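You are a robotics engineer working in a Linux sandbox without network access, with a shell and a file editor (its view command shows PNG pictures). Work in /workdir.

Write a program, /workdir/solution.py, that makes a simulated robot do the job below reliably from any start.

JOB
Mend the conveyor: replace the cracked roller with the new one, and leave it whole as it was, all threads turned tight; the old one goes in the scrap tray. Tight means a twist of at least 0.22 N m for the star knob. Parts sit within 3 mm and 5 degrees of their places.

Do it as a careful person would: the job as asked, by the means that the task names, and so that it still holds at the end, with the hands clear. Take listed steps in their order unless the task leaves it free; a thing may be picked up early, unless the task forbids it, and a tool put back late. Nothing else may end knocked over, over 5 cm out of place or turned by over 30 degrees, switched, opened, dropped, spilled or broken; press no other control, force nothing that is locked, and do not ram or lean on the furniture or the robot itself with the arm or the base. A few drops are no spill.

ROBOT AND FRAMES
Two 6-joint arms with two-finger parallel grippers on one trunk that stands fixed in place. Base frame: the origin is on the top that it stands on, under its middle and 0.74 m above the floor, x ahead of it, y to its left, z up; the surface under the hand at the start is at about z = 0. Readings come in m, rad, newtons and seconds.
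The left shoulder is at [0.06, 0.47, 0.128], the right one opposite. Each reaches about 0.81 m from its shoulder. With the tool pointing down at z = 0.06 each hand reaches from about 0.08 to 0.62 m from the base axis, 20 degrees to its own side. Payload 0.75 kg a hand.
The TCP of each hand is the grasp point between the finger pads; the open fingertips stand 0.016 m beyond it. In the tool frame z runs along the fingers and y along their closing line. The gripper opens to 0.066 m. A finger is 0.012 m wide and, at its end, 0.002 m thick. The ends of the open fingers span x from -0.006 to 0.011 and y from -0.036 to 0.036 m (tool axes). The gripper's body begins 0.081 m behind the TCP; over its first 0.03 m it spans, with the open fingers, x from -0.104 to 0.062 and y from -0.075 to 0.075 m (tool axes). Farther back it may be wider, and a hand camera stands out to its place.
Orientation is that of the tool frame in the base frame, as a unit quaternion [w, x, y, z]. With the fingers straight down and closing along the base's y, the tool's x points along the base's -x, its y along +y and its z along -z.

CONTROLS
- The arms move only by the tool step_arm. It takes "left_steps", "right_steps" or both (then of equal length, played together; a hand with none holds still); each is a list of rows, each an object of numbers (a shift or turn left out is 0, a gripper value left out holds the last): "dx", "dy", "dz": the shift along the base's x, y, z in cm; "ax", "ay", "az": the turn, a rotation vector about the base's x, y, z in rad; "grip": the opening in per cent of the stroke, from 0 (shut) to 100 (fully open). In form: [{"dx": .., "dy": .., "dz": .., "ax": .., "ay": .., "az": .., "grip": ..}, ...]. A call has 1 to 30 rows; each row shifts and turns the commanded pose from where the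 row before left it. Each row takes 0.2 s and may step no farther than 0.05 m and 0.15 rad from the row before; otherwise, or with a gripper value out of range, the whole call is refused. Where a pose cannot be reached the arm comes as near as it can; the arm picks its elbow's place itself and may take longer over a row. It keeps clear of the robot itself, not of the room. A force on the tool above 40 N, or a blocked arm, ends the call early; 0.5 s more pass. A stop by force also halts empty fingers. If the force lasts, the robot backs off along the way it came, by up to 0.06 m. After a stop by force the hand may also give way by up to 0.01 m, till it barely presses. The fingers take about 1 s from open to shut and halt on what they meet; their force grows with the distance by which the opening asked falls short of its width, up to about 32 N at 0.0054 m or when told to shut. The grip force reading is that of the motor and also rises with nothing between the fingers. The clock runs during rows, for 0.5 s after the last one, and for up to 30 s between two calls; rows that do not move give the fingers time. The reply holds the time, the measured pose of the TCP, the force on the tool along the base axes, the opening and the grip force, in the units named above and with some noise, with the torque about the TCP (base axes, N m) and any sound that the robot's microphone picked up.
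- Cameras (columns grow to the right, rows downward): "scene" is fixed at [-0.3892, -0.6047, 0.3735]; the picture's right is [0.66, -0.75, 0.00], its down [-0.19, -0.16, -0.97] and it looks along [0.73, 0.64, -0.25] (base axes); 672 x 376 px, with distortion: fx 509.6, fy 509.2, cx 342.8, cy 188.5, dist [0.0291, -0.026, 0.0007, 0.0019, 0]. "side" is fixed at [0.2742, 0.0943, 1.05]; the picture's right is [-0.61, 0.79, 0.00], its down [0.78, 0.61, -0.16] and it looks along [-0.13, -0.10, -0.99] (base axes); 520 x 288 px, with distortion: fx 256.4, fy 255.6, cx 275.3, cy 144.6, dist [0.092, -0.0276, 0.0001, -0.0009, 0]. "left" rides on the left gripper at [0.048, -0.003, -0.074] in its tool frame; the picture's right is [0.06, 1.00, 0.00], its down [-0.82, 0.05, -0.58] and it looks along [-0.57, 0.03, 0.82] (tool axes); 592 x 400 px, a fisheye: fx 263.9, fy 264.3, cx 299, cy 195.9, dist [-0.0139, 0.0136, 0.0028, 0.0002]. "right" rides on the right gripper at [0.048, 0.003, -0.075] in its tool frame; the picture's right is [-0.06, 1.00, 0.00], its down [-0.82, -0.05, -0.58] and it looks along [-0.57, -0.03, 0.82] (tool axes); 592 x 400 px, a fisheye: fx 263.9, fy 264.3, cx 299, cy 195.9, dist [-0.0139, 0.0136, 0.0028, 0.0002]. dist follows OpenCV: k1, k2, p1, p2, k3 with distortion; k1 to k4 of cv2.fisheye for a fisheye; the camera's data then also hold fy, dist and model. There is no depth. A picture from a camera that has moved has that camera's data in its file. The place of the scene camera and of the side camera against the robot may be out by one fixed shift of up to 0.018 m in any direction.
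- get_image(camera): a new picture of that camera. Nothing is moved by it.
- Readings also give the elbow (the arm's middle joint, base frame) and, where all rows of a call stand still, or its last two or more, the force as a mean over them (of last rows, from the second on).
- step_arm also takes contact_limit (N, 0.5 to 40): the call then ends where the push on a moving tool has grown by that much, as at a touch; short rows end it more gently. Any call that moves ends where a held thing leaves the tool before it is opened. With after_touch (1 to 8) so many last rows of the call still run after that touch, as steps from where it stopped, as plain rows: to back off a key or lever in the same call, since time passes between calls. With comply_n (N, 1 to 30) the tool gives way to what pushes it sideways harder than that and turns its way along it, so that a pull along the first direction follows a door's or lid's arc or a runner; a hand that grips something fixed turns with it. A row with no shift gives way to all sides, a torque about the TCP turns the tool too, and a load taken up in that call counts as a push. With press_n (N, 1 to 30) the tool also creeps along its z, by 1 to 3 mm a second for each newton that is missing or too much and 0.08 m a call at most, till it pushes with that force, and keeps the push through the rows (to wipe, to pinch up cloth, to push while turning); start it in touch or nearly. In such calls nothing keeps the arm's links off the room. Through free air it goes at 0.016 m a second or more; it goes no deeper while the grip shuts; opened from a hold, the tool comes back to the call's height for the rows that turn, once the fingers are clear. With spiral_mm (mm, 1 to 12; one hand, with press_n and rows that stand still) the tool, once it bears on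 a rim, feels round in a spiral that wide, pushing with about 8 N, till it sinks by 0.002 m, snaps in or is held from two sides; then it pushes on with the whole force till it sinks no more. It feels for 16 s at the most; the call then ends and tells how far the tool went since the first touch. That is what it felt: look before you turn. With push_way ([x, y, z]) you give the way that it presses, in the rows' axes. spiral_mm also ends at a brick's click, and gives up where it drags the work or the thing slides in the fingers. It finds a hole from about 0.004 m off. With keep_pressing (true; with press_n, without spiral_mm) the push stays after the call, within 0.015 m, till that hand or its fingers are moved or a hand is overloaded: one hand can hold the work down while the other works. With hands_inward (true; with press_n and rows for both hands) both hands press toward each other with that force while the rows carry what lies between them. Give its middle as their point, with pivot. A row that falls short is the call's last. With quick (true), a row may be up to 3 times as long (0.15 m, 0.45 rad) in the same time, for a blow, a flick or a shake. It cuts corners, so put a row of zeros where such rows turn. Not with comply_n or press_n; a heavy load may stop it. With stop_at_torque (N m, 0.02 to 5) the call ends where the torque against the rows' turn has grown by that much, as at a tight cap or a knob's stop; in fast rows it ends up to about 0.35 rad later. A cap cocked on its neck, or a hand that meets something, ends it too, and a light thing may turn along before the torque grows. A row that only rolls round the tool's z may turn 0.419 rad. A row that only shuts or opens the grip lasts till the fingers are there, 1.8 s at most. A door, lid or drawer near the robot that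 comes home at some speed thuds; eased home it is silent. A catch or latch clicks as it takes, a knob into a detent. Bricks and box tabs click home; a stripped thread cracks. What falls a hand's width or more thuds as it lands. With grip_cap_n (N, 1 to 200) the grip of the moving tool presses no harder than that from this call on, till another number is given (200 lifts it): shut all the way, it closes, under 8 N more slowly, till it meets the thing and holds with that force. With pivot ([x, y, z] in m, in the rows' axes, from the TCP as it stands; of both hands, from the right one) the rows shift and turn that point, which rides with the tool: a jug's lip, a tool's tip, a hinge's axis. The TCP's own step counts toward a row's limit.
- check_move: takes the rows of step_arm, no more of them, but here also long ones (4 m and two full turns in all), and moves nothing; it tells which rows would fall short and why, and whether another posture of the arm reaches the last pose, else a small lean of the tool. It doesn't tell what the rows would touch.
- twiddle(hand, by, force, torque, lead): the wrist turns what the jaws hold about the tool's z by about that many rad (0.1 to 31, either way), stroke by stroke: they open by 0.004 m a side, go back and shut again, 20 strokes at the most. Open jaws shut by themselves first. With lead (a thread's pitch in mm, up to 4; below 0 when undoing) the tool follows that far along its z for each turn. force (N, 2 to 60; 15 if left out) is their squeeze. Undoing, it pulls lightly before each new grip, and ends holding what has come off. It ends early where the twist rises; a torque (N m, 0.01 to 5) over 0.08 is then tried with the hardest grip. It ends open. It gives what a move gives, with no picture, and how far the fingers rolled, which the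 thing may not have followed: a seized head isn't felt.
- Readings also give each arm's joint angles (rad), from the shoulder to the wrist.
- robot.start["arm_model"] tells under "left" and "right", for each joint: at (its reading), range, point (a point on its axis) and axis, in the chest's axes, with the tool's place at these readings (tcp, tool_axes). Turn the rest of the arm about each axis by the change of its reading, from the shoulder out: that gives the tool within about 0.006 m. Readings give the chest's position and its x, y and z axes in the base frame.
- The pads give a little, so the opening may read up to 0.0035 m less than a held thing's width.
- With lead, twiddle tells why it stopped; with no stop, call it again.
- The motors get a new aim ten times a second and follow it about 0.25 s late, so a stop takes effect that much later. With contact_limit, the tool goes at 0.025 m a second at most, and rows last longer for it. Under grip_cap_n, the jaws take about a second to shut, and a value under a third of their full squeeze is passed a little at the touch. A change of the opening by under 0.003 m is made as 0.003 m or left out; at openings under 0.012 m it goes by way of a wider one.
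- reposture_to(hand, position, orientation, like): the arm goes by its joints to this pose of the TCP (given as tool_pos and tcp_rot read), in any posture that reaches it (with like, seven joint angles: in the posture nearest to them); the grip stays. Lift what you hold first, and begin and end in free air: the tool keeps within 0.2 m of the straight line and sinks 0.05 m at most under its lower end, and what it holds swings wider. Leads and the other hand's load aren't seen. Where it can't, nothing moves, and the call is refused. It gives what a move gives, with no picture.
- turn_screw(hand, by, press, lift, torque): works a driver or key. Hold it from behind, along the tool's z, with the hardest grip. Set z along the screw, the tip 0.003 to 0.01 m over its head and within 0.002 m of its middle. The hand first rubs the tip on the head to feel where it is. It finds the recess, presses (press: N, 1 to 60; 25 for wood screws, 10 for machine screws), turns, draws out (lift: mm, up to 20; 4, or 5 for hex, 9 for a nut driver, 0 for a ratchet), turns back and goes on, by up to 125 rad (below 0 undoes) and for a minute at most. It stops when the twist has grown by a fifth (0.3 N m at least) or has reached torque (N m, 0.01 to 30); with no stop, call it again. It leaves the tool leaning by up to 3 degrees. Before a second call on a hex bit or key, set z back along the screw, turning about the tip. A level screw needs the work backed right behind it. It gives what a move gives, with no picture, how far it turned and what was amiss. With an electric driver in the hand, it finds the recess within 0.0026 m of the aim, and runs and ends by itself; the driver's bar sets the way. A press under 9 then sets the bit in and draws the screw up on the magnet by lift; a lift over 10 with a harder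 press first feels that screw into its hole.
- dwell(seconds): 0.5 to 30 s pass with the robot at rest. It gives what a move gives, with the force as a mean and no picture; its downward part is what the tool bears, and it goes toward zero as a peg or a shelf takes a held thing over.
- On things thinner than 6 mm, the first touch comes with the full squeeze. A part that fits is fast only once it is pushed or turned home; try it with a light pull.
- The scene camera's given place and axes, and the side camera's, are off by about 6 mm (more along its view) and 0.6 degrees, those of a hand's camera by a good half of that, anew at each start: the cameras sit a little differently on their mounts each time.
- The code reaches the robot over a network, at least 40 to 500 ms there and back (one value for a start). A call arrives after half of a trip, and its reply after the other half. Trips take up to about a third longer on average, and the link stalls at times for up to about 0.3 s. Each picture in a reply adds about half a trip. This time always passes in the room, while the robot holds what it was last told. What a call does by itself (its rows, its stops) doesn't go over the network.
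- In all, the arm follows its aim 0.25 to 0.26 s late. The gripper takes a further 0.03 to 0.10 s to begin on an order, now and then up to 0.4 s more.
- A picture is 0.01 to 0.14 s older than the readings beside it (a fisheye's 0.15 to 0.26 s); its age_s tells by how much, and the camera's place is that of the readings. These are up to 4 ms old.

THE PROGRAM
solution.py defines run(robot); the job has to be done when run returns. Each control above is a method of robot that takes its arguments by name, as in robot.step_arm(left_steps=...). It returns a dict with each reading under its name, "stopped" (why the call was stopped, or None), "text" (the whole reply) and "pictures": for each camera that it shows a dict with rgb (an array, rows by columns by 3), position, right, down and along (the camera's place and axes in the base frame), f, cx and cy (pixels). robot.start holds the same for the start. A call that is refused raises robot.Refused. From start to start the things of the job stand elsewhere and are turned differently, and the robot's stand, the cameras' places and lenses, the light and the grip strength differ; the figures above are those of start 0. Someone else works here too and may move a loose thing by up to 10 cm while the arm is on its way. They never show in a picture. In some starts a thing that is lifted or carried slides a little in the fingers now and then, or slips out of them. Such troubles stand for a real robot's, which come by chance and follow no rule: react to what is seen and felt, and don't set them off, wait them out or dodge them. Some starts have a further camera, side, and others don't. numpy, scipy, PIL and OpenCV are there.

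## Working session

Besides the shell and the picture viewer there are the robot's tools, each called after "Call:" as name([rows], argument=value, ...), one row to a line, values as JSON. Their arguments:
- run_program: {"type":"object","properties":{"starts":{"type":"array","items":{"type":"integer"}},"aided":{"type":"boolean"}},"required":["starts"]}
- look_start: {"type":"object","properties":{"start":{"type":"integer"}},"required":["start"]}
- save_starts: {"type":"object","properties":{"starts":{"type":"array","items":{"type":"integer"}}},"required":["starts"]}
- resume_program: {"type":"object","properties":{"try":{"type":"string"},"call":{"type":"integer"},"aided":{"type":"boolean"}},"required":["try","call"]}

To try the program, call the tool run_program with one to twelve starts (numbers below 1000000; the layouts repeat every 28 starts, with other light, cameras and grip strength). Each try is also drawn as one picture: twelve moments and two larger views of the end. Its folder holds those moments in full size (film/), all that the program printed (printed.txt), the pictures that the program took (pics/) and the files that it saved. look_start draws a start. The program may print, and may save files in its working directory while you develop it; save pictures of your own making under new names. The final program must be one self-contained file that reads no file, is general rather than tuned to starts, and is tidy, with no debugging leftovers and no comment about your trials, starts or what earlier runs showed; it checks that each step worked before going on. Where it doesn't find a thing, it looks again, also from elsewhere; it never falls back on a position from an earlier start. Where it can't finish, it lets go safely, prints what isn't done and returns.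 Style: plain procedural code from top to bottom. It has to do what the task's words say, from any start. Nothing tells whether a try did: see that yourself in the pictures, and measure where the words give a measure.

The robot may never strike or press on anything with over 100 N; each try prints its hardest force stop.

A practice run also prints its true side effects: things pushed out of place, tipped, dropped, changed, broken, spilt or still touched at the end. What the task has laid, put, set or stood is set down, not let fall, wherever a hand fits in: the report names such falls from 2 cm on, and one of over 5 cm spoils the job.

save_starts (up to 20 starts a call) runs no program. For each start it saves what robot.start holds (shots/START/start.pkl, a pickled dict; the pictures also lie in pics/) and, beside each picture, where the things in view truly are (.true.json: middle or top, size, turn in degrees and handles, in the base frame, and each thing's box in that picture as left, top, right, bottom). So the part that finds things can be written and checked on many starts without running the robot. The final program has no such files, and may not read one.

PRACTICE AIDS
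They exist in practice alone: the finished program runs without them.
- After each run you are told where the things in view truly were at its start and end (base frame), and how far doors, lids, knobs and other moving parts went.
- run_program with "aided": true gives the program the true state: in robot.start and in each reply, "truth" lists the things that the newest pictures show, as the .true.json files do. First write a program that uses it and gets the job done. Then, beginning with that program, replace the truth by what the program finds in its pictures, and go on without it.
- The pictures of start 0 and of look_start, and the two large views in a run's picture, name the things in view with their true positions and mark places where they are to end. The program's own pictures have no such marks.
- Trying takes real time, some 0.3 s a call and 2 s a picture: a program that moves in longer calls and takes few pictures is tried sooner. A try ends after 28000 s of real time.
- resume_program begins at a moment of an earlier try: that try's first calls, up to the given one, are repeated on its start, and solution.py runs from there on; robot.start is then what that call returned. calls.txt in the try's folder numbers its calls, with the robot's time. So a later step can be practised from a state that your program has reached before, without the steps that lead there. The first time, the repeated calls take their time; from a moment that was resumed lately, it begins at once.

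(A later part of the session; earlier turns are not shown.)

```bash
cd /workdir && cat src/p2.py
```

```text
# ---------------------------------------------------------------- pictures

# The outline of a finger's face that the hand camera sees, in the tool frame, with the jaws shut.
FINGER = np.array([[16.87, 18.63, -23.06], [8.88, .58, 17.48], [-.67, -.08, 15.73], [-27.17, 7.29, -56.73]]) / 1000
CELL = .004
GRID = np.stack(np.meshgrid(np.arange(-.28, .72, CELL), np.arange(-.72, .72, CELL), indexing='ij'), -1)


def camera_frame(pic):
    U, _, V = np.linalg.svd(np.column_stack([pic['right'], pic['down'], pic['along']]))
    return frame(pic['position'], U @ V)


def project(pic, P):
    """Points in a hand camera's frame to pixels."""
    k, r = pic['dist'], np.maximum(length(P[..., :2]), 1e-9)
    a = np.arctan2(r, P[..., 2])
    bent = a * (1 + k[0] * a ** 2 + k[1] * a ** 4 + k[2] * a ** 6 + k[3] * a ** 8)
    return P[..., :2] * (bent / r)[..., None] * [pic['f'], pic['fy']] + [pic['cx'], pic['cy']]


def rays(pic, uv):
    scale = np.array([pic['f'], pic['fy']])
    guess = (uv - [pic['cx'], pic['cy']]) / scale
    for _ in range(4):
        a = np.maximum(length(guess), 1e-9)[..., None]
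        ray = np.concatenate([guess * np.sin(a) / a, np.cos(a)], -1)
        guess = guess + (uv - project(pic, ray)) / scale
    return ray


def sample(image, uv, border=cv2.BORDER_REPLICATE):
    at = uv.astype(np.float32).reshape(len(uv), -1, 2)
    return cv2.remap(image, at, None, cv2.INTER_LINEAR, borderMode=border).reshape(uv.shape[:-1] + image.shape[2:])


def in_sight(pic, uv):
    return sample(pic['sight'], uv, cv2.BORDER_CONSTANT) == 255


def across(pic, P, ways):
    """Where edge points fall in the picture, and the edges' normals there."""
    uv = project(pic, P)
    t = unit(project(pic, P + 1e-4 * ways) - uv)
    return uv, np.column_stack([-t[:, 1], t[:, 0]])


def prepare(pic, mount, gap):
    """Adds a white-balanced image, its brightness, and the part that the fingers leave in sight."""
    rgb = pic['rgb'].astype(np.float32)
    some = rgb[::3, ::3].reshape(-1, 3)
    grey = some[(some.max(1) > 60) & (some.max(1) < 250) & (some.min(1) > .72 * some.max(1))]
    gain = 1 / np.median(grey / grey.mean(1, keepdims=True), 0) if len(grey) > 50 else np.ones(3)
    height, width = rgb.shape[:2]
    sight = np.zeros((height, width), np.uint8)
    cv2.circle(sight, (round(pic['cx']), round(pic['cy'])), width // 2 - 6, 255, -1)
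    jaw = np.vstack([[.035, .15, -.04], [.03, .045, -.037], [.026, .012, -.04], FINGER,
                     [-.03, .008, -.08], [-.03, .1, -.12]])
    finger = np.vstack([FINGER[0] + .45 * (FINGER[0] - FINGER[1]), FINGER[1:]])
    for side in (-1, 1):
        for corners, closing in ((jaw, [[width / 2 + side * width, 2 * height]]), (finger, np.zeros((0, 2)))):
            P = (corners + [0, gap / 2, 0]) * [1, side, 1]
            uv = project(pic, put(inv(mount), np.vstack([np.linspace(a, b, 8) for a, b in zip(P, P[1:])])))
            cv2.fillPoly(sight, [np.round(np.vstack([uv, closing])).astype(np.int32)], 0)
    sight[-30:] = 0
    return dict(pic, image=cv2.GaussianBlur(rgb * gain.astype(np.float32), (0, 0), .5),
                bright=float(np.percentile(rgb.max(2), 80)), sight=cv2.erode(sight, np.ones((7, 7), np.uint8)))


def colours(pic, rgb):
    """How far each pixel has each colour, from 0 to about 1."""
    r, g, b = rgb[..., 0], rgb[..., 1], rgb[..., 2]
    has = np.zeros(rgb.shape[:-1] + (8,), np.float32)
    rich, hue = (r - b) / (r + b + 30), (r - g) / np.maximum(r - b, 1)
    has[..., BLUE] = ramp(-rich, .04, .2)
    has[..., WARM] = ramp(rich, .08, .4) * ramp(hue, .85, .7)
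    has[..., RED] = ramp(rich, .1, .25) * ramp(hue, .7, .85)
    has[..., YELLOW] = ramp(rich, .1, .25) * ramp(hue, .38, .28)
    has[..., BROWN] = ramp(rich, .1, .2) * ramp(hue, .28, .38) * ramp(hue, .85, .7)
    has[..., DARK] = 1.6 * ramp(np.log((rgb.max(-1) + 5) / pic['bright']), 0, -2) * ramp(abs(rich), .3, .12)
    return has


def find_mount(pic, given, gap):
    """Where the camera truly sits in the tool frame, from the fingers' outline in its picture."""
    P, ways = [], []
    for side in (-1, 1):
        corners = (FINGER + [0, gap / 2, 0]) * [1, side, 1]
        for a, b, shares in zip(corners, corners[1:], ((.15, .93, 12), (.3, .7, 3), (.05, .85, 14))):
            P.append(a + np.linspace(*shares)[:, None] * (b - a))
            ways.append(np.tile(-side * unit(b - a), (shares[2], 1)))
    P, ways, x = np.vstack(P), np.vstack(ways), np.zeros(6)
    grey = pic['rgb'].max(2).astype(np.float32)
    bright = np.percentile(grey, 75)

    def mount(x):
        return frame(given[:3, 3] + .004 * x[:3], turn(.005 * x[3:]) @ given[:3, :3])

    def misses(x):
        return ((project(pic, put(inv(mount(x)), P)) - seen) * normal).sum(1)

    for reach in (30, 20, 10, 5, 3):
        T = inv(mount(x))
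        uv, normal = across(pic, put(T, P), ways @ T[:3, :3].T)
        steps = np.arange(-reach - 4, reach + 4.01, .5)
        profile = sample(grey, uv[:, None] + steps[:, None] * normal[:, None])
        outer, inner = profile[:, :-8], profile[:, 8:]
        drop = np.log((outer + 15) / (inner + 15)) * ramp(inner / bright, .8, .5) * ramp(outer / bright, .4, .7)
        window = np.clip(drop.argmax(1)[:, None] + np.arange(-2, 11), 0, len(steps) - 1)
        slope = np.maximum(-np.diff(np.take_along_axis(profile, window, 1)), 0) ** 2
        seen = uv + ((slope * (steps[window][:, :-1] + .25)).sum(1) / (slope.sum(1) + 1e-9))[:, None] * normal
        for _ in range(5):
            x = descend(misses, x, 4 * (drop.max(1) > .2) / (1 + (6 * misses(x) / reach) ** 2))
    return mount(x) if np.mean(abs(misses(x)) < .7) > .5 else given


def descend(misses, x, weights):
    """One least-squares step, with x held lightly to zero."""
    r = misses(x)
    J = np.column_stack([(misses(x + e) - r) / 1e-3 for e in np.eye(len(x)) * 1e-3])
    return x - np.linalg.solve(J.T @ (J * weights[:, None]) + np.eye(len(x)), J.T @ (weights * r) + x)


def visible_edges(pic, solids, others, shades, pitch):
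    """The points of the solids' outline at which one of these colours ends, with inward normals."""
    P, ways, inside = outline([s for s in solids if s[3] in shades], pitch)
    uv, normal = across(pic, P, ways)
    keep = in_sight(pic, uv) & in_sight(pic, uv + 3 * normal) & in_sight(pic, uv - 3 * normal)
    keep &= cast(solids + others, unit(P))[0] > length(P) - .0008
    P, uv, normal, inside = P[keep], uv[keep], normal[keep], inside[keep]
    met = np.array([cast(solids + others, rays(pic, uv + s * normal))[1] for s in (-3, -.3, .3, 3)])
    backwards = met[2] != inside
    normal[backwards], met[:, backwards] = -normal[backwards], met[::-1, backwards]
    keep = (met[2:] == inside).all(0) & (met[:2] != inside).all(0)
    return P[keep], uv[keep], normal[keep], inside[keep], met[1, keep]


def seek(pic, uv, normal, inside, outside, reach):
    """Finds the change of colour along each normal; gives its place and how plain it is."""
    steps = np.arange(-reach - 3, reach + 3.01, .5)
    at = uv[:, None] + steps[:, None] * normal[:, None]
    along = np.column_stack([-normal[:, 1], normal[:, 0]])[:, None]
    rgb = sum(sample(pic['image'], at + s * along) for s in (-1, 0, 1)) / 3
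    has, each, n = colours(pic, rgb), np.arange(len(uv)), len(steps) - 12
    lead = has[each, :, inside] - has[each, :, outside]
    rise = sum(lead[:, 6 + a:6 + a + n] - lead[:, 6 - a:6 - a + n] for a in (1, 2, 4, 6)) / 4
    rise *= ramp(has[each, :, inside][:, 11:11 + n], .1, .45) * in_sight(pic, at[:, 6:-6])
    best = (rise * (1 - .25 * (steps[6:-6] / reach) ** 2)).argmax(1)
    window = best[:, None] + np.arange(13)
    piece = rgb[each[:, None], window]
    change = piece[:, -2:].mean(1) - piece[:, :2].mean(1)
    slope = np.maximum((np.diff(piece, axis=1) * change[:, None]).sum(2), 0) ** 2
    offset = (slope * (steps[window][:, :-1] + .25)).sum(1) / (slope.sum(1) + 1e-9)
    return uv + offset[:, None] * normal, ramp(rise[each, best], .1, .3)


def fit(pic, T, solids, others, spread, pivot=None, reaches=(12, 6, 3, 2), shades=None):
    """Fits a model's outline to the picture. T, the others and the pivot are in the camera's frame.

    spread says how far T may be off along and about its own axes. Gives the pose, the number of
    outline points that were met, and their share of those in sight.
    """
    pivot = T[:3, 3] if pivot is None else pivot
    axes = np.kron(np.eye(2), T[:3, :3]) * spread
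    shades = shades or [solids[0][3]]
    pitch = np.clip(length(T[:3, 3]) / 60, .001, .003) if DARK in shades else .003

    def change(x):
        d = axes @ x
        return frame(d[:3]) @ turned(d[3:], pivot)

    def misses(x):
        return ((project(pic, put(change(x), P)) - seen) * normal).sum(1)

    x = np.zeros(6)
    for reach in reaches:
        P, uv, normal, inside, outside = visible_edges(pic, moved(change(x) @ T, solids), others, shades, pitch)
        if len(P) < 8:
            return T, 0, 0.
        P = put(inv(change(x)), P)
        seen, plain = seek(pic, uv, normal, inside, outside, reach)
        for scale in np.array([.5, .35, .25, .2, .2]) * reach:
            x = descend(misses, x, plain / (1 + (misses(x) / scale) ** 2) ** 2 / max(1., scale) ** 2 / 2)
    met = (plain > .3) & (abs(misses(x)) < 1.2)
    pic['debug'] = dict(uv=project(pic, put(change(x), P)), seen=seen, met=met, r=misses(x), P=put(inv(T), P))  # DEV
    return change(x) @ T, int(met.sum()), met.mean()


def table_view(pic, height, hidden_by=()):
    """The colours on a level plane, cell by cell of GRID, and which cells are in sight."""
    P = put(inv(pic['frame']), np.dstack([GRID, np.full(GRID.shape[:2], height)]))
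    uv = project(pic, P)
    seen = in_sight(pic, uv) & (P[..., 2] > 0) & (length(P) < 2.2 * (pic['frame'][2, 3] - height))
    seen[seen] = cast(moved(inv(pic['frame']), hidden_by), unit(P[seen]))[1] == NONE
    return colours(pic, sample(pic['image'], uv)) * seen[..., None], seen


def match(view, solids, shades, yaws):
    """How well the solids, seen from above, match the view with their origin at each cell.

    shades maps the solids' colours to the colours to look for. Gives the best score and its yaw.
    """
    n = int(max(length(F[:2, 3]) + length(half) for _, F, half, _ in solids) / CELL) + 5
    cells = np.mgrid[-n:n + 1, -n:n + 1].reshape(2, -1).T * CELL
    met = cast(moved(frame([0, 0, -9]), solids), unit(np.c_[cells, np.full(len(cells), -9.)]))[1]
    scores = np.zeros((len(yaws),) + view.shape[:2], np.float32)
    for own, sought in shades.items():
        body = (met == own).reshape(2 * n + 1, -1).astype(np.float32)
        rim = cv2.dilate(body, np.ones((9, 9))) - cv2.dilate(body, np.ones((3, 3)))
        stencil, plane = (body / body.sum() - rim / rim.sum()) / len(shades), view[..., sought].copy()
        for score, yaw in zip(scores, yaws):
            spin = cv2.getRotationMatrix2D((n, n), np.degrees(yaw), 1)
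            score += cv2.filter2D(plane, -1, cv2.warpAffine(stencil, spin, body.shape), borderType=cv2.BORDER_CONSTANT)
    return scores.max(0), np.array(yaws)[scores.argmax(0)]
```

```bash
cd /workdir && cat src/p3.py src/devlib.py
```

```text
# ---------------------------------------------------------------- the arms

HANDS = {'left': 1, 'right': -1}
JOINTS = [0, 1, 3, 4, 5, 6]
# First guesses, refined by every move: how far each joint hangs below its aim, and how far friction holds it back.
SAG = np.array([0, -14., -7., 0, 0, 0]) / 1000
PLAY = np.array([2.5, 14., 7., 3., 4., 2.]) / 1000
OPEN, WRIST_BACK, STRETCH, ROLL_RANGE = .066, .2, .598, 3.

job = SimpleNamespace()


class Trouble(Exception):
    """A step could not be done."""


def forward(arm, q):
    """The tool's pose, as it is read, and the Jacobian at these joint angles."""
    model, T, axes, points = arm.model, frame(arm.chest), [], []
    for j, angle in zip(JOINTS, q):
        axis, point = unit(np.array(model['axis'][j])), np.array(model['point'][j])
        axes.append(T[:3, :3] @ axis)
        points.append(put(T, point))
        T = T @ turned(axis * (angle - model['at'][j]), point)
    T = T @ arm.tool
    return T, np.hstack([np.cross(axes, T[:3, 3] - np.array(points)), axes]).T


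def take_readings(reply):
    for arm in job.arms.values():
        q = np.array(reply[arm.name + '_joint angles'])[JOINTS]
        T, J = forward(arm, q)
        miss = np.array(reply[arm.name + '_tool_pos']) - T[:3, 3]
        arm.q = q + np.linalg.lstsq(np.vstack([5 * J[:3], np.eye(6)]), np.r_[5 * miss, np.zeros(6)], rcond=None)[0]
        arm.read = forward(arm, arm.q)[0]
        arm.gap = reply[arm.name + '_finger_gap']
        arm.force = np.array(reply[arm.name + '_contact_force'])
        arm.twist = -np.array(reply[arm.name + '_ft_torque']) @ arm.read[:3, 2]
    job.reply = reply  # DEV


def corrected(arm, read):
    """A reading of the tool's pose, less the error that the camera last showed."""
    return frame(read[:3, 3] + arm.shift, turn(arm.tilt) @ read[:3, :3])


def pose(arm):
    return corrected(arm, arm.read)


def as_read(arm, T):
    return frame(T[:3, 3] - arm.shift, turn(-arm.tilt) @ T[:3, :3])


def roll(arm):
    """The wrist's roll, clockwise from above, from the middle of its range."""
    return arm.q[5] * arm.roll_sense


def stretch(arm, T):
    return length(put(as_read(arm, T), [0, 0, -WRIST_BACK]) - arm.shoulder)


def within_reach(arm, T):
    """The pose, leant towards the shoulder as far as is needed to reach it."""
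    for _ in range(90):
        if stretch(arm, T) < STRETCH:
            break
        T = turned(.008 * unit(np.cross(T[:3, 2], T[:3, 3] - arm.shoulder)), T[:3, 3]) @ T
    return T


def joints_for(arm, T):
    want, q = as_read(arm, within_reach(arm, T)), arm.q
    d = apart(arm.read, want)
    n = 1 + int(max(length(d[:3]) / .03, length(d[3:]) / .2))
    for share in np.minimum(np.arange(1, n + 4) / n, 1):
        F, J = forward(arm, q)
        q = q + np.linalg.solve(J.T @ J + 1e-6 * np.eye(6), J.T @ apart(F, between(arm.read, want, share)))
    q[5] = np.clip((q[5] + np.pi) % (2 * np.pi) - np.pi, -ROLL_RANGE, ROLL_RANGE)
    return q


def sync(arm):
    """Makes the commanded pose a known one where the arm rests; at the start and at a stop the robot sets its own."""
    arm.aim = np.clip(arm.q + arm.sag, *arm.limits)
    T = forward(arm, arm.aim)[0]
    try:
        take_readings(job.robot.reposture_to(
            hand=arm.name, position=T[:3, 3].tolist(), like=np.insert(arm.q, 2, 0).tolist(),
            orientation=np.roll(Rotation.from_matrix(T[:3, :3]).as_quat(), 1).tolist()))
    except job.robot.Refused:
        note('SYNC REFUSED')  # DEV
        pass


def play(arm, rows, **options):
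    """Plays the rows; gives the reason if they were stopped."""
    for first in range(0, len(rows), 30):
        reply = job.robot.step_arm(**{arm.name + '_steps': rows[first:first + 30]}, **options)
        take_readings(reply)
        if reply['stopped'] or 'press_n' in options:
            note('STOP', (reply['stopped'] or '')[:110], arm.force, round(arm.twist, 2))  # DEV
            sync(arm)
            return reply['stopped']
    return None


def row(d):
    return dict(zip(('dx', 'dy', 'dz', 'ax', 'ay', 'az'), map(float, np.r_[100 * d[:3], d[3:]])))


def grip_row(gap):
    return {'grip': float(np.clip(gap / OPEN * 100, 0, 100))}


def roll_rows(arm, to, step=.41):
    """Rows that roll the wrist to this angle."""
    angle = np.clip(to, -ROLL_RANGE, ROLL_RANGE) - arm.aim[5] * arm.roll_sense
    n = 1 + int(abs(angle) / step)
    arm.aim = arm.aim + np.eye(6)[5] * angle * arm.roll_sense
    return [row(np.r_[0, 0, 0, forward(arm, arm.aim)[0][:3, 2] * angle / n])] * n


def rows_to(arm, aim, step=.035):
    """Rows that take the commanded pose along a straight line to that of these joint angles."""
    aim = np.clip(aim, *arm.limits)
    A, B = forward(arm, arm.aim)[0], forward(arm, aim)[0]
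    swing = max(abs(aim - arm.aim).max(), length(apart(A, B)[3:]))
    n = 1 + int(max(length(B[:3, 3] - A[:3, 3]) / step, swing / min(.13, 6 * step)))
    while True:
        way = [frame(A[:3, 3] + s * (B[:3, 3] - A[:3, 3]), forward(arm, arm.aim + s * (aim - arm.aim))[0][:3, :3])
               for s in np.linspace(0, 1, n + 1)]
        steps = [apart(a, b) for a, b in zip(way, way[1:])]
        if max(length(d[3:]) for d in steps) < .145:
            break
        n += 1
    arm.aim = aim
    return [row(d) for d in steps]


def relax_rows(arm, lift=0.):
    """Rows that put the aim where the arm is, so that it neither presses nor creeps."""
    return rows_to(arm, arm.q + arm.sag + np.linalg.lstsq(forward(arm, arm.q)[1], np.eye(6)[2] * lift, rcond=.01)[0])


def move(arm, T, step=.035, free=.05, **options):
    """Goes to a pose, leading each joint by its friction.

    A miss smaller than free is taken to be due to the arm and not to a touch, and refines the sag and the friction.
    """
    q, before = joints_for(arm, T), arm.q
    way = q - before
    if abs(way).max() > .2:
        way = q - joints_for(arm, between(pose(arm), T, .8))
        way[5] = q[5] - before[5]
    sense = np.sign(way) * (abs(way) > .0007 * np.array([1, 1, 1, 2, 2, 2]))
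    stopped = play(arm, rows_to(arm, q + arm.sag + sense * arm.play, step) + [row(np.zeros(6))], **options)
    if not stopped and length(pose(arm)[:3, 3] - T[:3, 3]) < free:
        miss, far = np.clip(q - arm.q, -.03, .03), abs(q - before) > .03
        arm.sag = np.clip(arm.sag + np.where(far, .5, .4) * miss * abs(sense), SAG - .03, SAG + .03)
        arm.play = np.clip(arm.play + np.where(far, 0, .25) * miss * sense, .4 * PLAY, 1.7 * PLAY)
    return stopped


def settle(arm, T, within, tries=5, free=.05):
    """Moves until the tool is that near the pose."""
    T = within_reach(arm, T)
    for _ in range(tries):
        d = apart(pose(arm), T)
        if length(d[:3]) < within and length(d[3:]) < 8 * within:
            break
        if move(arm, T, .015, free):
            raise Trouble(f'the {arm.name} hand has met something')
    note('  settle', mm(apart(pose(arm), T)[:3]), deg(apart(pose(arm), T)[3:]), _)  # DEV


def jaws(arm, gap):
    if abs(gap - arm.gap) > .001:
        play(arm, [grip_row(gap)])


def picture(arm):
    pic = prepare(job.robot.get_image(camera=arm.name)['pictures'][arm.name], arm.mount, arm.gap)
    pic['frame'], pic['read'] = pose(arm) @ arm.mount, arm.read
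    keep(arm, pic)  # DEV
    return pic


def set_up(robot):
    job.robot, job.arms, start = robot, {}, robot.start
    for name, side in HANDS.items():
        model, chest = start['arm_model'][name], np.array(start['chest position'])
        sense = np.sign(np.dot(model['axis'][6], model['tool_axes'][2]))
        z, wrist = sense * unit(np.array(model['axis'][6])), np.array(model['point'][6])
        y = unit(np.cross(z, model['tool_axes'][0]))
        job.arms[name] = SimpleNamespace(
            name=name, side=side, model=model, chest=chest, shoulder=chest + model['point'][1], roll_sense=sense,
            tool=frame(wrist + z * (z @ (model['tcp'] - wrist)), np.column_stack([np.cross(y, z), y, z])),
            limits=(np.array(model['range'])[JOINTS] + [.01, -.01]).T, shift=np.zeros(3), tilt=np.zeros(3),
            sag=SAG, play=PLAY)
    take_readings(start)
    for arm in job.arms.values():
        pic = start['pictures'][arm.name]
        arm.mount = find_mount(pic, inv(arm.read) @ camera_frame(pic), arm.gap)
        note('mount', arm.name, mm(arm.mount[:3, 3]))  # DEV

# ---- development only
import pickle as _pk, glob as _glob, os as _os, time as _time
from PIL import Image as _Im
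RESUME=None
_out=[]
def note(*a):
    if not _out: _out.append(open('o.txt','w'))
    print(len(getattr(job.robot,'calls',[])),round(job.reply['time'],1),*a,file=_out[0],flush=True)
def mm(v): return np.round(np.array(v)*1000,1).tolist()
def deg(v): return np.round(np.degrees(v),1).tolist()
_kept=[]
def keep(arm,pic):
    assert len(_kept)<110,'too many pictures'
    _kept.append(dict(call=len(job.robot.calls),file=job.robot.calls[-1][3][arm.name],hand=arm.name,frame=pic['frame'],mount=arm.mount,gap=arm.gap,read=arm.read,q=arm.q))
    pic['kept']=_kept[-1]
class _Rec:
    def __init__(s,robot):
        s.robot=robot;s.Refused=robot.Refused;s.calls=[];s.old=[];s.start=robot.start;s.t0=_time.time();s.truth=[]
        if RESUME:
            d=_pk.load(open(f'/workdir/runs/{RESUME[0]}/rec.pkl','rb'));s.start=d['start'];s.old=d['calls'][:RESUME[1]]
    def __getattr__(s,name):
        def call(**kw):
            k=len(s.calls)
            if k<len(s.old):
                n,okw,r,files=s.old[k];assert n==name,(k,n,name)
                s.calls.append((n,okw,r,files))
                if isinstance(r,str): raise s.Refused(r)
                r=dict(r);r['pictures']={c:dict(p,rgb=np.array(_Im.open(files[c]).convert('RGB'))) for c,p in r.get('pictures',{}).items()}
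                s.truth=r.get('truth',s.truth)
                return r
            try: r=getattr(s.robot,name)(**kw)
            except s.Refused as e:
                s.calls.append((name,kw,str(e),{}));raise
            files={c:_os.path.abspath(max(_glob.glob(f'pics/*_{c}.png'),key=lambda f:int(f[5:].split('_')[0]))) for c in r.get('pictures',{})}
            s.calls.append((name,kw,dict(r,pictures={c:{a:b for a,b in p.items() if a!='rgb'} for c,p in r.get('pictures',{}).items()}),files))
            s.truth=r.get('truth',s.truth)
            if 'sound' in r.get('text','') or 'heard' in r.get('text',''): note('SOUND',[l for l in r['text'].split('\n') if 'sound' in l or 'heard' in l])
            return r
        return call
_run=run
def run(robot):
    r=_Rec(robot)
    try: _run(r)
    finally:
        _pk.dump(dict(start=r.start,calls=r.calls,kept=_kept),open('rec.pkl','wb'))
        print('real',round(_time.time()-r.t0),'cpu',round(_time.process_time()),'pics',sum(len(c[3]) for c in r.calls))
```

```bash
cd /workdir && sed -n 1,470p src/p4.py
```

```text
# ---------------------------------------------------------------- what is known of the things

TILTS = [(frame(R=turn([a, 0, 0]) @ turn([0, 0, flip])), .2 * abs(a))
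         for a in np.radians([0, 7, -7, 14, -14, 21, -21, 28, -28]) for flip in (0, np.pi)]
KNOB_GRIP = KNOB_HEIGHT + .004
HOME = .003

# Of each kind: its solids and colour; the heights of its origin and of its face when it lies on the table; the yaws
# and twists to try when searching, and how far its height may be off; the turns that leave it the same and the ways
# to hold it, each with a cost; its width in the jaws and the opening to take it; how it may shift in them; the
# heights over its seat at which it bears on the rim and at which it is clear.
KINDS = {
    'knob': dict(
        solids=KNOB, colour=DARK, rest=0., face=.036, yaws=[0.], twists=np.radians([0, 36, 18, 54]), depth=.008,
        turns=[(level([0, 0, 0], a), 0) for a in np.arange(5) * 2 * np.pi / 5],
        holds=[(down([0, 0, KNOB_GRIP], -1.03), 0)], width=.0305, opening=.046,
        shifts=[.002, .002, .002, .025, .025, .3], rim=.006, clear=.019),
    'fallen knob': dict(
        solids=moved(FALLEN, KNOB), face=.015, yaws=np.radians(range(0, 360, 20)), twists=[0, np.pi],
        turns=[(np.eye(4), 0)], holds=[(frame([.01, 0, .0165], turn([0, b, 0])) @ down([0, 0, .008], a), 0)
                                       for a in (0, np.pi) for b in (.65, .5)]),
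    'guide': dict(
        solids=GUIDE, colour=BLUE, rest=0., face=.008, yaws=np.radians(range(0, 180, 5)), twists=[0, np.pi],
        depth=.0003, turns=[(np.eye(4), 0)],
        holds=[(down([0, 0, .029], a) @ frame([-.012, 0, 0]), 0) for a in (0, np.pi)], width=.0034, opening=.022,
        shifts=[.004, .0003, .003, .003, .04, .01], rim=.016, clear=.021),
    'roller': dict(
        solids=ROLLER, colour=WARM, rest=ROLLER_RADIUS, face=.02, yaws=np.radians(range(0, 180, 10)), twists=[0],
        depth=.008, turns=TILTS, holds=[(down([x, 0, .008]), 4 * abs(x)) for x in (0, -.015, .015)], width=.031,
        opening=.041, shifts=[.005, .0015, .003, 1e-4, .06, .03], rim=.008, clear=.024),
    'tray': dict(
        solids=TRAY, colour=RED, rest=0., face=.02, yaws=np.radians(range(0, 180, 10)), twists=[0], depth=.002),
    'cradle': dict(
        solids=CRADLE, colour=BROWN, rest=0., face=.008, yaws=np.radians(range(0, 180, 15)), twists=[0]),
}

ROBOT = [rod([0, 0, 0], [0, 0, .095], .042), rod([0, 0, .09], [-.15, 0, .56], .02),
         box([-.26, -.08, .52], [-.06, .08, .7])] \
    + [rod([.06, y, 0], [.06, y, .15], .105) for y in (-.47, .47)] \
    + [box([-.15, y - .06, 0], [0, y + .06, .06]) for y in (-.47, .47)]
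TABLE = [box([-2, -2, -1], [2, 2, 0])]
# In the conveyor's frame: the space behind it in which the leaflet leans, and the reach of the bench.
LEAFLET = moved(frame([.13, 0, 0], turn([0, .46, 0])), [box([0, -.38, -.1], [.4, .3, .36])])
BENCH = np.array([.4, .6])
FLOOR = np.dstack([GRID, 0 * GRID[..., 0]])


def add_thing(name, kind, seat=None, **changes):
    """state is 'seated' (in the conveyor), 'held', 'loose' or 'lost'; pose is where it was last seen."""
    thing = SimpleNamespace(**{'sought': KINDS[kind]['colour'], **KINDS[kind], **changes}, name=name, kind=kind,
                            seat=seat, pose=seat, place=None, missed=[], state='lost' if seat is None else 'seated')
    job.things.append(thing)
    return thing


def held_thing():
    return next((t for t in job.things if t.state == 'held'), None)


def solids_of(state, but=None):
    return [s for t in job.things if t.state == state and t is not but for s in moved(t.pose, t.solids)]


def obstacles(but=None):
    return ROBOT + moved(job.conveyor, FRAME) + solids_of('seated', but) + solids_of('loose', but)


def hand_points(gap):
    """Points on the outside of the hand, in the tool frame."""
    depths = np.linspace(-.017, .072, 13)
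    marks = [-.017, .005, .028, .05, .072]
    fingers = [[np.interp(d, marks, xs), side * (gap / 2 + np.interp(d, marks, [.002, .012, .021, .025, .025])), -d]
               for d in depths for side in (-1, 1)
               for xs in ([-.004, -.01, -.018, -.028, -.02], [.01, .016, .024, .032, .025])]
    blocks = [([-.022, 0, .025], np.linspace(-.078, .078, 9), [-.072, -.1]),
              ([.044, .066], [-.018, 0, .018], [-.065, -.09]), ([-.035, .035], [-.035, .035], [-.15, -.2]),
              ([-.106, -.08, -.055], [-.028, 0, .028], [-.1, -.125, -.15])]
    return np.vstack([fingers] + [np.stack(np.meshgrid(*b), -1).reshape(-1, 3) for b in blocks])


def surface_points(thing):
    return outline(moved(frame([0, 0, -1]), thing.solids), .015)[0] + [0, 0, 1]


def footprint(thing):
    """Points on a thing and on the ends of the fingers that take it."""
    fingers = put(thing.holds[0][0], hand_points(thing.opening))
    return np.vstack([surface_points(thing), fingers[fingers[:, 2] < .042]])


# ---------------------------------------------------------------- planning the hands' ways

def backed(T, distance):
    return T @ frame([0, 0, -distance])


def strain(arm, T):
    """The cost of a pose near the end of the arm's reach or of its roll, or with the elbow far back."""
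    out = (put(T, [0, 0, -WRIST_BACK]) - arm.shoulder)[:2]
    twist = (heading(as_read(arm, T)) - np.arctan2(out[1], out[0])) % (2 * np.pi) - np.pi
    return 12 * max(0, stretch(arm, raised(T, .03)) - .58) + max(0, abs(twist) - 2.7) + .3 * max(0, .27 - length(out))


def room_for(poses, P, solids):
    """How clear of the solids these points of the tool are at each pose."""
    poses = np.array(poses)
    return clearance(np.einsum('nij,pj->npi', poses[:, :3, :3], P) + poses[:, None, :3, 3], solids).min(1)


def choose(arm, options, gap, thing):
    """The index of the best of (tool pose, cost): clear of things, easy to reach and with little turning."""
    poses, P = [T for T, _ in options], hand_points(gap)
    room = np.min([room_for([backed(T, d) for T in poses], P, obstacles(thing)) for d in (0, .045)]
                  + [4 * room_for(poses, P, TABLE)], 0)
    costs = np.interp(room, [-.1, 0, .005, .02], [4, .05, .01, 0]) \
        - 3 * np.minimum(room_for(poses, P, moved(job.conveyor, LEAFLET)), 0) \
        + [cost + strain(arm, T) + .004 * length(apart(pose(arm), T)[3:]) for T, cost in options]
    i = costs.argmin()  # DEV
    note('choose', i, 'of', len(options), 'cost', round(costs[i], 3), 'room', mm(room[i]), 'stretch', mm(stretch(arm, poses[i])), 'lean', deg(poses[i][:2, 2]))  # DEV
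    return costs.argmin()


def plan_way(arm, T):
    """A way up, across and down to a pose, as low and straight as keeps the hand and its load clear of everything."""
    thing, here, shares = held_thing(), pose(arm), np.linspace(0, 1, 12)
    P = np.vstack([hand_points(arm.gap)] + ([put(thing.in_hand, surface_points(thing))] if thing else []))
    things, leaflet = TABLE, []
    if job.conveyor is not None:
        things, leaflet = TABLE + obstacles()[len(ROBOT):], moved(job.conveyor, LEAFLET)
    (ax, ay), (bx, by) = here[:2, 3], T[:2, 3]
    corners = [(max(ax, bx, .2), ay), (max(ax, bx, .2), by), (ax, by), (bx, ay), (.14, .22 * arm.side),
               (0, .22 * arm.side), (.27, .36 * arm.side)]
    best = np.inf, None
    for via in [[]] + [[frame([x, y, 0], F[:3, :3])] for x, y in corners for F in (here, T)]:
        marks = [here] + via + [T]
        detour = length(np.diff([F[:2, 3] for F in marks], axis=0)).sum() - length(T[:2, 3] - here[:2, 3])
        extra = .005 * detour + sum(.001 + .1 * strain(arm, raised(F, .12)) for F in via)
        if extra > best[0]:
            continue
        joints = [arm.q] + [joints_for(arm, raised(F, max(0, .12 - F[2, 3]))) for F in marks[1:]]
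        turns = [corrected(arm, forward(arm, a + s * (b - a))[0])[:3, :3]
                 for a, b in zip(joints, joints[1:]) for s in shares]
        for height in np.arange(.09, .25, .015):
            cost = extra + .01 * (height - .09)
            if cost > best[0]:
                break
            way = [raised(F, max(0, height - F[2, 3])) for F in marks]
            line = [A[:3, 3] + s * (B[:3, 3] - A[:3, 3]) for A, B in zip(way, way[1:]) for s in shares]
            poses = [frame(p, R) for p, R in zip(line, turns)]
            climbs = [between(A, B, s) for A, B in ((here, way[0]), (T, way[-1])) for s in (.3, .6)]
            cost += max(0, .016 - room_for(poses, P, things).min()) \
                + max(0, .016 - room_for(poses + climbs, P, ROBOT).min()) \
                + .25 * max(0, -room_for(poses, P, leaflet).min())
            best = min(best, (cost, way), key=lambda plan: plan[0])
    note('travel', arm.name, 'cost', mm(best[0]), [mm(F[:3, 3]) for F in best[1]])  # DEV
    return best[1] + [T]


def travel(arm, T):
    """Goes to a pose by a clear way; tells whether it got there."""
    sync(arm)
    for F in plan_way(arm, T):
        d = apart(pose(arm), within_reach(arm, F))
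        if length(d[:3]) > .005 or length(d[3:]) > .03:
            stopped = move(arm, F, .025 if held_thing() else .035)
            check_hold(arm)
            if stopped:
                raise Trouble(f'the {arm.name} hand was stopped on its way')
    if length(pose(arm)[:3, 3] - T[:3, 3]) > .025: note('SHORT', mm(pose(arm)[:3, 3] - T[:3, 3]))  # DEV
    return length(pose(arm)[:3, 3] - T[:3, 3]) < .025


def park(arm):
    travel(arm, down([.34, .38 * arm.side, .27]))


def use(arm):
    """Only one hand is over the work at a time."""
    if job.active is not arm:
        park(job.active)
        job.active = arm


def nearer_arm(*poses):
    return min(job.arms.values(), key=lambda arm: max(length(T[:2, 3] - arm.shoulder[:2]) for T in poses))


# ---------------------------------------------------------------- looking

NARROW, WIDE = (12, 6, 3, 2), (30, 15, 7, 3, 2)
SEEN = .55
VIEWPOINTS = ((.17, .2), (.24, .08), (.12, .27))


def in_the_way(pic, but=None):
    """Everything known that may hide something in this picture."""
    load = held_thing()
    return obstacles(but) + (moved(pic['frame'] @ inv(job.active.mount) @ load.in_hand, load.solids) if load else [])


def fit_in_room(pic, T, solids, others, spread, **options):
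    """fit, with poses in the base frame."""
    C = inv(pic['frame'])
    T, count, share = fit(pic, C @ T, solids, moved(C, others), np.array(spread), **options)
    return pic['frame'] @ T, count, share


def take_error(arm, pic, seen_at):
    """Corrects the arm's readings so that the conveyor in this picture is where it belongs."""
    pic['frame'] = job.conveyor @ inv(seen_at) @ pic['frame']
    true = pic['frame'] @ inv(arm.mount)
    arm.shift, arm.tilt = true[:3, 3] - pic['read'][:3, 3], turn_of(true[:3, :3] @ pic['read'][:3, :3].T)
    pic['frame'] = corrected(arm, pic['read']) @ arm.mount


def locate_hand(arm, pic, but=None, least=30):
    """Fits the conveyor, but for one part, to correct the arm's readings. Tells whether enough of it was seen."""
    solids = FRAME + moved(inv(job.conveyor), solids_of('seated', but))
    others = [s for t in job.things if t.state == 'held' for s in moved(pose(arm) @ t.in_hand, t.solids)]
    others += solids_of('loose') + (moved(but.pose, but.solids) if but and but.state == 'seated' else [])
    for spread, reaches in (([.004] * 3 + [.015] * 3, NARROW), ([.01] * 3 + [.04] * 3, WIDE)):
        T, count, share = fit_in_room(pic, job.conveyor, solids, others, spread, reaches=reaches,
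                                      pivot=inv(arm.mount)[:3, 3], shades=[BLUE, WARM])
        if count >= least and share > .6:
            take_error(arm, pic, T)
            note('locate', arm.name, count, round(share, 2), mm(arm.shift), deg(arm.tilt), 'at', mm(put(inv(job.conveyor), pose(arm)[:3, 3])), 'roll', round(roll(arm), 1))  # DEV
            return True
        if least == 30: note('locate FAILED', count, round(share, 2))  # DEV
    return False


def located_picture(arm, but=None):
    """A picture in which the conveyor shows where the hand is; taken from higher up if need be."""
    for height in (0, .025, .025):
        if height:
            lift(arm, height)
        pic = picture(arm)
        if locate_hand(arm, pic, but):
            return pic
    raise Trouble('the conveyor is not seen where it should be')


def measure(pic, thing, T, shift, depth):
    """Fits a thing that lies near this pose. Gives its pose and how well it is seen, from 0 to 1."""
    middle = np.mean([F[:3, 3] for _, F, _, _ in thing.solids[:2]], 0)
    spread = [shift, shift, depth, .03, .03, .3 if thing.colour == DARK else .1]
    best = T, 0
    for reaches in (NARROW, WIDE):
        for twist in thing.twists:
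            start = T @ turned([0, 0, twist], middle * (thing.kind == 'guide') * 2)
            found, count, share = fit_in_room(pic, start, thing.solids, in_the_way(pic, thing), spread,
                                              pivot=put(inv(pic['frame']) @ start, middle), reaches=reaches)
            best = max(best, (found, share * ramp(count, 8, 24)), key=lambda pair: pair[1])
            if best[1] > .85:
                return best
    return best


def sighting(pics, thing):
    """The merit and the pose of the best match for a thing on the table; those near its last place count for more."""
    cost = np.where((abs(put(inv(job.conveyor), FLOOR)[..., :2]) < BENCH + .02).all(-1), 0., 9.)
    cost[clearance(FLOOR + [0, 0, .01], moved(job.conveyor, FRAME)) < .005] = 9
    if thing.pose is not None:
        cost += np.minimum(length(GRID - thing.pose[:2, 3]), .25)
    guesses = []
    for pic in pics:
        view = table_view(pic, thing.face, in_the_way(pic))[0]
        scores, yaws = match(view, thing.solids, {thing.colour: thing.sought}, thing.yaws)
        for _ in range(4):
            cell = np.unravel_index((scores - cost).argmax(), scores.shape)
            if scores[cell] > .2:
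                guesses.append((scores[cell] - cost[cell], pic, level(np.r_[GRID[cell], thing.rest], yaws[cell])))
            scores[length(GRID - GRID[cell]) < .04] = 0
    for score, pic, T in sorted(guesses, key=lambda guess: -guess[0])[:8]:
        T, quality = measure(pic, thing, T, .008, .012)
        note('spot', thing.name, thing.kind, round(score, 2), round(quality, 2), mm(T[:3, 3]), deg(heading(T)))  # DEV
        if quality > SEEN:
            return quality + score / 2, level(np.r_[T[:2, 3], thing.rest], heading(T))
    return 0, None


def spot(pics, thing):
    """Searches these pictures for a thing, and for a knob also on its side. Tells whether it was found."""
    thing.state, best = 'lost', 0
    forms = [dict(KINDS[kind], kind=kind) for kind in ('knob', 'fallen knob')] if thing.colour == DARK else [{}]
    for form, (merit, T) in [(form, sighting(pics, SimpleNamespace(**{**vars(thing), **form}))) for form in forms]:
        if merit > best:
            vars(thing).update(form, state='loose', pose=T)
            best = merit
    return best > 0


def fell_into_seat(arm, pic, thing):
    """Tells whether a part that was lost over its seat is seen there."""
    if thing.seat is None or length(thing.pose[:2, 3] - thing.seat[:2, 3]) > .03 or not locate_hand(arm, pic):
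        return False
    T, quality = measure(pic, thing, raised(thing.seat, .004), .004, .008)
    note('in seat?', thing.name, round(quality, 2), mm(apart(thing.seat, T)[:3]), deg(apart(thing.seat, T)[3:]))  # DEV
    if quality > SEEN:
        thing.state, thing.pose = 'seated', T
    return quality > SEEN


def look_round(arm, x, y):
    """Three pictures from high above that cover the table on the arm's side and in the middle."""
    use(arm)
    if not held_thing():
        jaws(arm, OPEN)
    pics = []
    for pitch in (.3, -.15, -.6):
        T = frame(R=turn([0, -pitch, 0])) @ down([0, 0, 0])
        T = frame(np.array([x, y * arm.side, .38]) - put(T, arm.mount[:3, 3])) @ T
        if pics:
            move(arm, T)
        else:
            travel(arm, T)
        pics.append(picture(arm))
    return pics


def search(arm, thing):
    """Looks for a thing: first all round where it was, then over the whole table."""
    if not held_thing():
        jaws(arm, OPEN)
    for yaw in (0, 2.1, -2.1) if thing.pose is not None else ():
        views = [(down(np.r_[thing.pose[:2, 3] + [x, y], .17], yaw), length([x, y]))
                 for x in (-.05, 0, .05) for y in (-.05, 0, .05)]
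        travel(arm, views[choose(arm, views, arm.gap, None)][0])
        pic = picture(arm)
        if fell_into_seat(arm, pic, thing) or spot([pic], thing):
            return
    for x, y in VIEWPOINTS:
        for each in [arm] + [other for other in job.arms.values() if other is not arm and not held_thing()]:
            if spot(look_round(each, x, y), thing):
                return
    raise Trouble(f'the {thing.name} is not found')


def look_at(arm, thing):
    """Measures a loose thing anew and tells whether it lies where it was thought to; if not, finds it again."""
    pic, before = picture(arm), thing.pose
    located = locate_hand(arm, pic, least=100)
    T, quality = measure(pic, thing, before, .006, thing.depth)
    note('look', thing.name, round(quality, 2), mm(apart(before, T)[:3]), deg(apart(before, T)[3:]), located)  # DEV
    if quality < SEEN:
        if not spot([pic], thing):
            search(arm, thing)
        return False
    thing.pose = level(T[:3, 3], heading(T))
    if not located:
        # Without the conveyor in sight, the table under the thing tells the hand's height.
        arm.shift = arm.shift + [0, 0, thing.rest - T[2, 3]]
        thing.pose[2, 3] = thing.rest
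    return length(T[:2, 3] - before[:2, 3]) < .015


def view_conveyor(arm):
    """Looks round until the conveyor is seen. Gives the pictures, the best of them and the conveyor's pose in it."""
    for x, y in VIEWPOINTS:
        pics, guesses, best = look_round(arm, x, y), [], (250, None, None)
        for pic in pics:
            scores, yaws = match(table_view(pic, .055)[0], WHOLE, {BLUE: BLUE, WARM: WARM},
                                 np.radians(range(-90, 90, 6)))
            cell = np.unravel_index(scores.argmax(), scores.shape)
            guesses.append((scores[cell], pic, level(np.r_[GRID[cell], 0], yaws[cell])))
        for score, pic, guess in sorted(guesses, key=lambda guess: -guess[0])[:2]:
            # The rollers repeat, so the fit starts at several places along the conveyor.
            for along in np.arange(-.08, .09, .02):
                T, count, share = fit_in_room(pic, guess @ frame([0, along, 0]), WHOLE, [], [.015] * 3 + [.06] * 3,
                                              shades=[BLUE, WARM], reaches=(18, 9, 5, 3, 2))
                if score > .2 and share > .6 and count > best[0]:
                    note('conveyor', arm.name, round(score, 2), count, round(share, 2), mm(T[:3, 3]), deg(turn_of(T[:3, :3])))  # DEV
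                    best = count, pic, T
        if best[1] is not None:
            return pics, best[1], best[2]
    raise Trouble('the conveyor is not found')


def cracked_slot(pics):
    """The slot whose roller is brown rather than yellow, or None if that is not plain."""
    hues = []
    for y in SLOTS:
        P = put(job.conveyor, [[x, y + side, .059] for x in np.linspace(-.03, .03, 15) for side in (-.005, 0, .005)])
        rgb = []
        for pic in pics:
            uv = project(pic, put(inv(pic['frame']), P))
            rgb.append(sample(pic['image'], uv)[in_sight(pic, uv)])
        r, g, b = np.vstack(rgb).T
        warm = r > 1.2 * b + 5
        hues.append(np.median((r - g)[warm] / (r - b)[warm]) if warm.sum() > 15 else np.nan)
    if np.isnan(hues).any() or np.diff(np.sort(hues))[-1] < .06:
        return None
    return SLOTS[np.argmax(hues)]


def coloured_cells(pic, hidden_by=()):
    """The cells of the table in which something coloured is seen, and all that are seen."""
    view, seen = table_view(pic, .008, hidden_by)
    return cv2.blur(view[..., [BLUE, WARM, RED]].max(-1), (3, 3)) > .15, seen


def survey():
    """Finds the conveyor, its cracked roller and the bare parts of the table. Gives the slot and the pictures."""
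    views = [view_conveyor(arm) for arm in job.arms.values()]
    # The hands' places are read better than their tilts, so the conveyor is placed by where it sees them.
    read = np.array([pic['read'][:3, 3] for _, pic, _ in views])
    local = np.array([put(inv(T), pic['read'][:3, 3]) for _, pic, T in views])
    yaw = np.arctan2(*(read[0] - read[1])[1::-1]) - np.arctan2(*(local[0] - local[1])[1::-1])
    job.conveyor = level((read - put(level([0, 0, 0], yaw), local)).mean(0) * [1, 1, 0], yaw)
    pics = []
    for arm, (more, best, T) in zip(job.arms.values(), views):
        take_error(arm, best, T)
        note('error', arm.name, mm(arm.shift), deg(arm.tilt), mm(job.conveyor[:3, 3]), deg(heading(job.conveyor)))  # DEV
        pics += [dict(pic, frame=corrected(arm, pic['read']) @ arm.mount) for pic in more]
    job.bare = np.any([seen & ~coloured for coloured, seen in map(coloured_cells, pics)], 0)
    for x, y in VIEWPOINTS[1:]:
        if cracked_slot(pics) is None:
            pics += look_round(job.active, x, y)
    if cracked_slot(pics) is None:
        raise Trouble('no roller is seen to be cracked')
    return cracked_slot(pics), pics


# ---------------------------------------------------------------- taking and laying

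def holds(arm, thing):
    return max(.0015, thing.width - .006) < arm.gap < thing.width + .006


def check_hold(arm):
    thing = held_thing()
    if thing and not holds(arm, thing):
        thing.state, thing.pose = 'lost', pose(arm) @ thing.in_hand
        raise Trouble(f'the {thing.name} has left the fingers')


def measure_held(arm, pic, thing):
    """Sees how the thing lies in the fingers."""
    T, best = inv(arm.mount) @ thing.in_hand, (None, 0, 0)
    middle = put(inv(arm.mount), [.003, 0, .01])
    for twist in thing.twists if thing.kind == 'knob' else [0]:
        for reaches in ((8, 4, 2, 2), (24, 12, 6, 3, 2)):
            found = fit(pic, T @ level([0, 0, 0], twist), thing.solids, moved(inv(pic['frame']), obstacles(thing)),
                        np.array(thing.shifts) * (reaches[0] / 8) ** .5, middle, reaches)
            best = max(best, found, key=lambda f: f[1])
            if found[2] > .8:
                break
    note('held', thing.name, best[1], round(best[2], 2), mm(apart(thing.in_hand, arm.mount @ (T if best[0] is None else best[0]))[:3]), deg(apart(thing.in_hand, arm.mount @ (T if best[0] is None else best[0]))[3:]), 'is', mm((arm.mount @ (T if best[0] is None else best[0]))[:3, 3]))  # DEV
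    if best[1] >= 15 and best[2] > .35:
        T = arm.mount @ best[0]
        # A knob's turn about its own axis does not matter.
        thing.in_hand = T @ level([0, 0, 0], heading(inv(T) @ thing.in_hand) * (thing.kind == 'knob'))


def plan_hold(arm, thing):
    """Chooses how to hold the thing where it lies; gives the tool's pose."""
    ways = [(S, H, a + b + .1 * sum(length(apart(thing.pose @ S @ H, T)) < .15 for T in thing.missed))
            for S, a in thing.turns for H, b in thing.holds]
    goal = thing.place if thing.state == 'seated' else thing.seat
    if thing.kind == 'guide' and goal is not None:
        # A guide fits one way round only, so the hold has to suit where it goes as well.
        ways = [(S, H, cost + strain(arm, goal @ H)) for S, H, cost in ways]
    if thing.kind == 'guide' and thing.state == 'loose':
        ways += [(S, frame([x, 0, 0]) @ H, cost + .1 + .2 * abs(x)) for S, H, cost in ways
                 for x in (-.105, -.085, -.06, .06, .085, .105)]
    S, H, _ = ways[choose(arm, [(thing.pose @ S @ H, cost) for S, H, cost in ways], thing.opening, thing)]
    thing.in_hand = inv(H)
    return thing.pose @ S @ H
```

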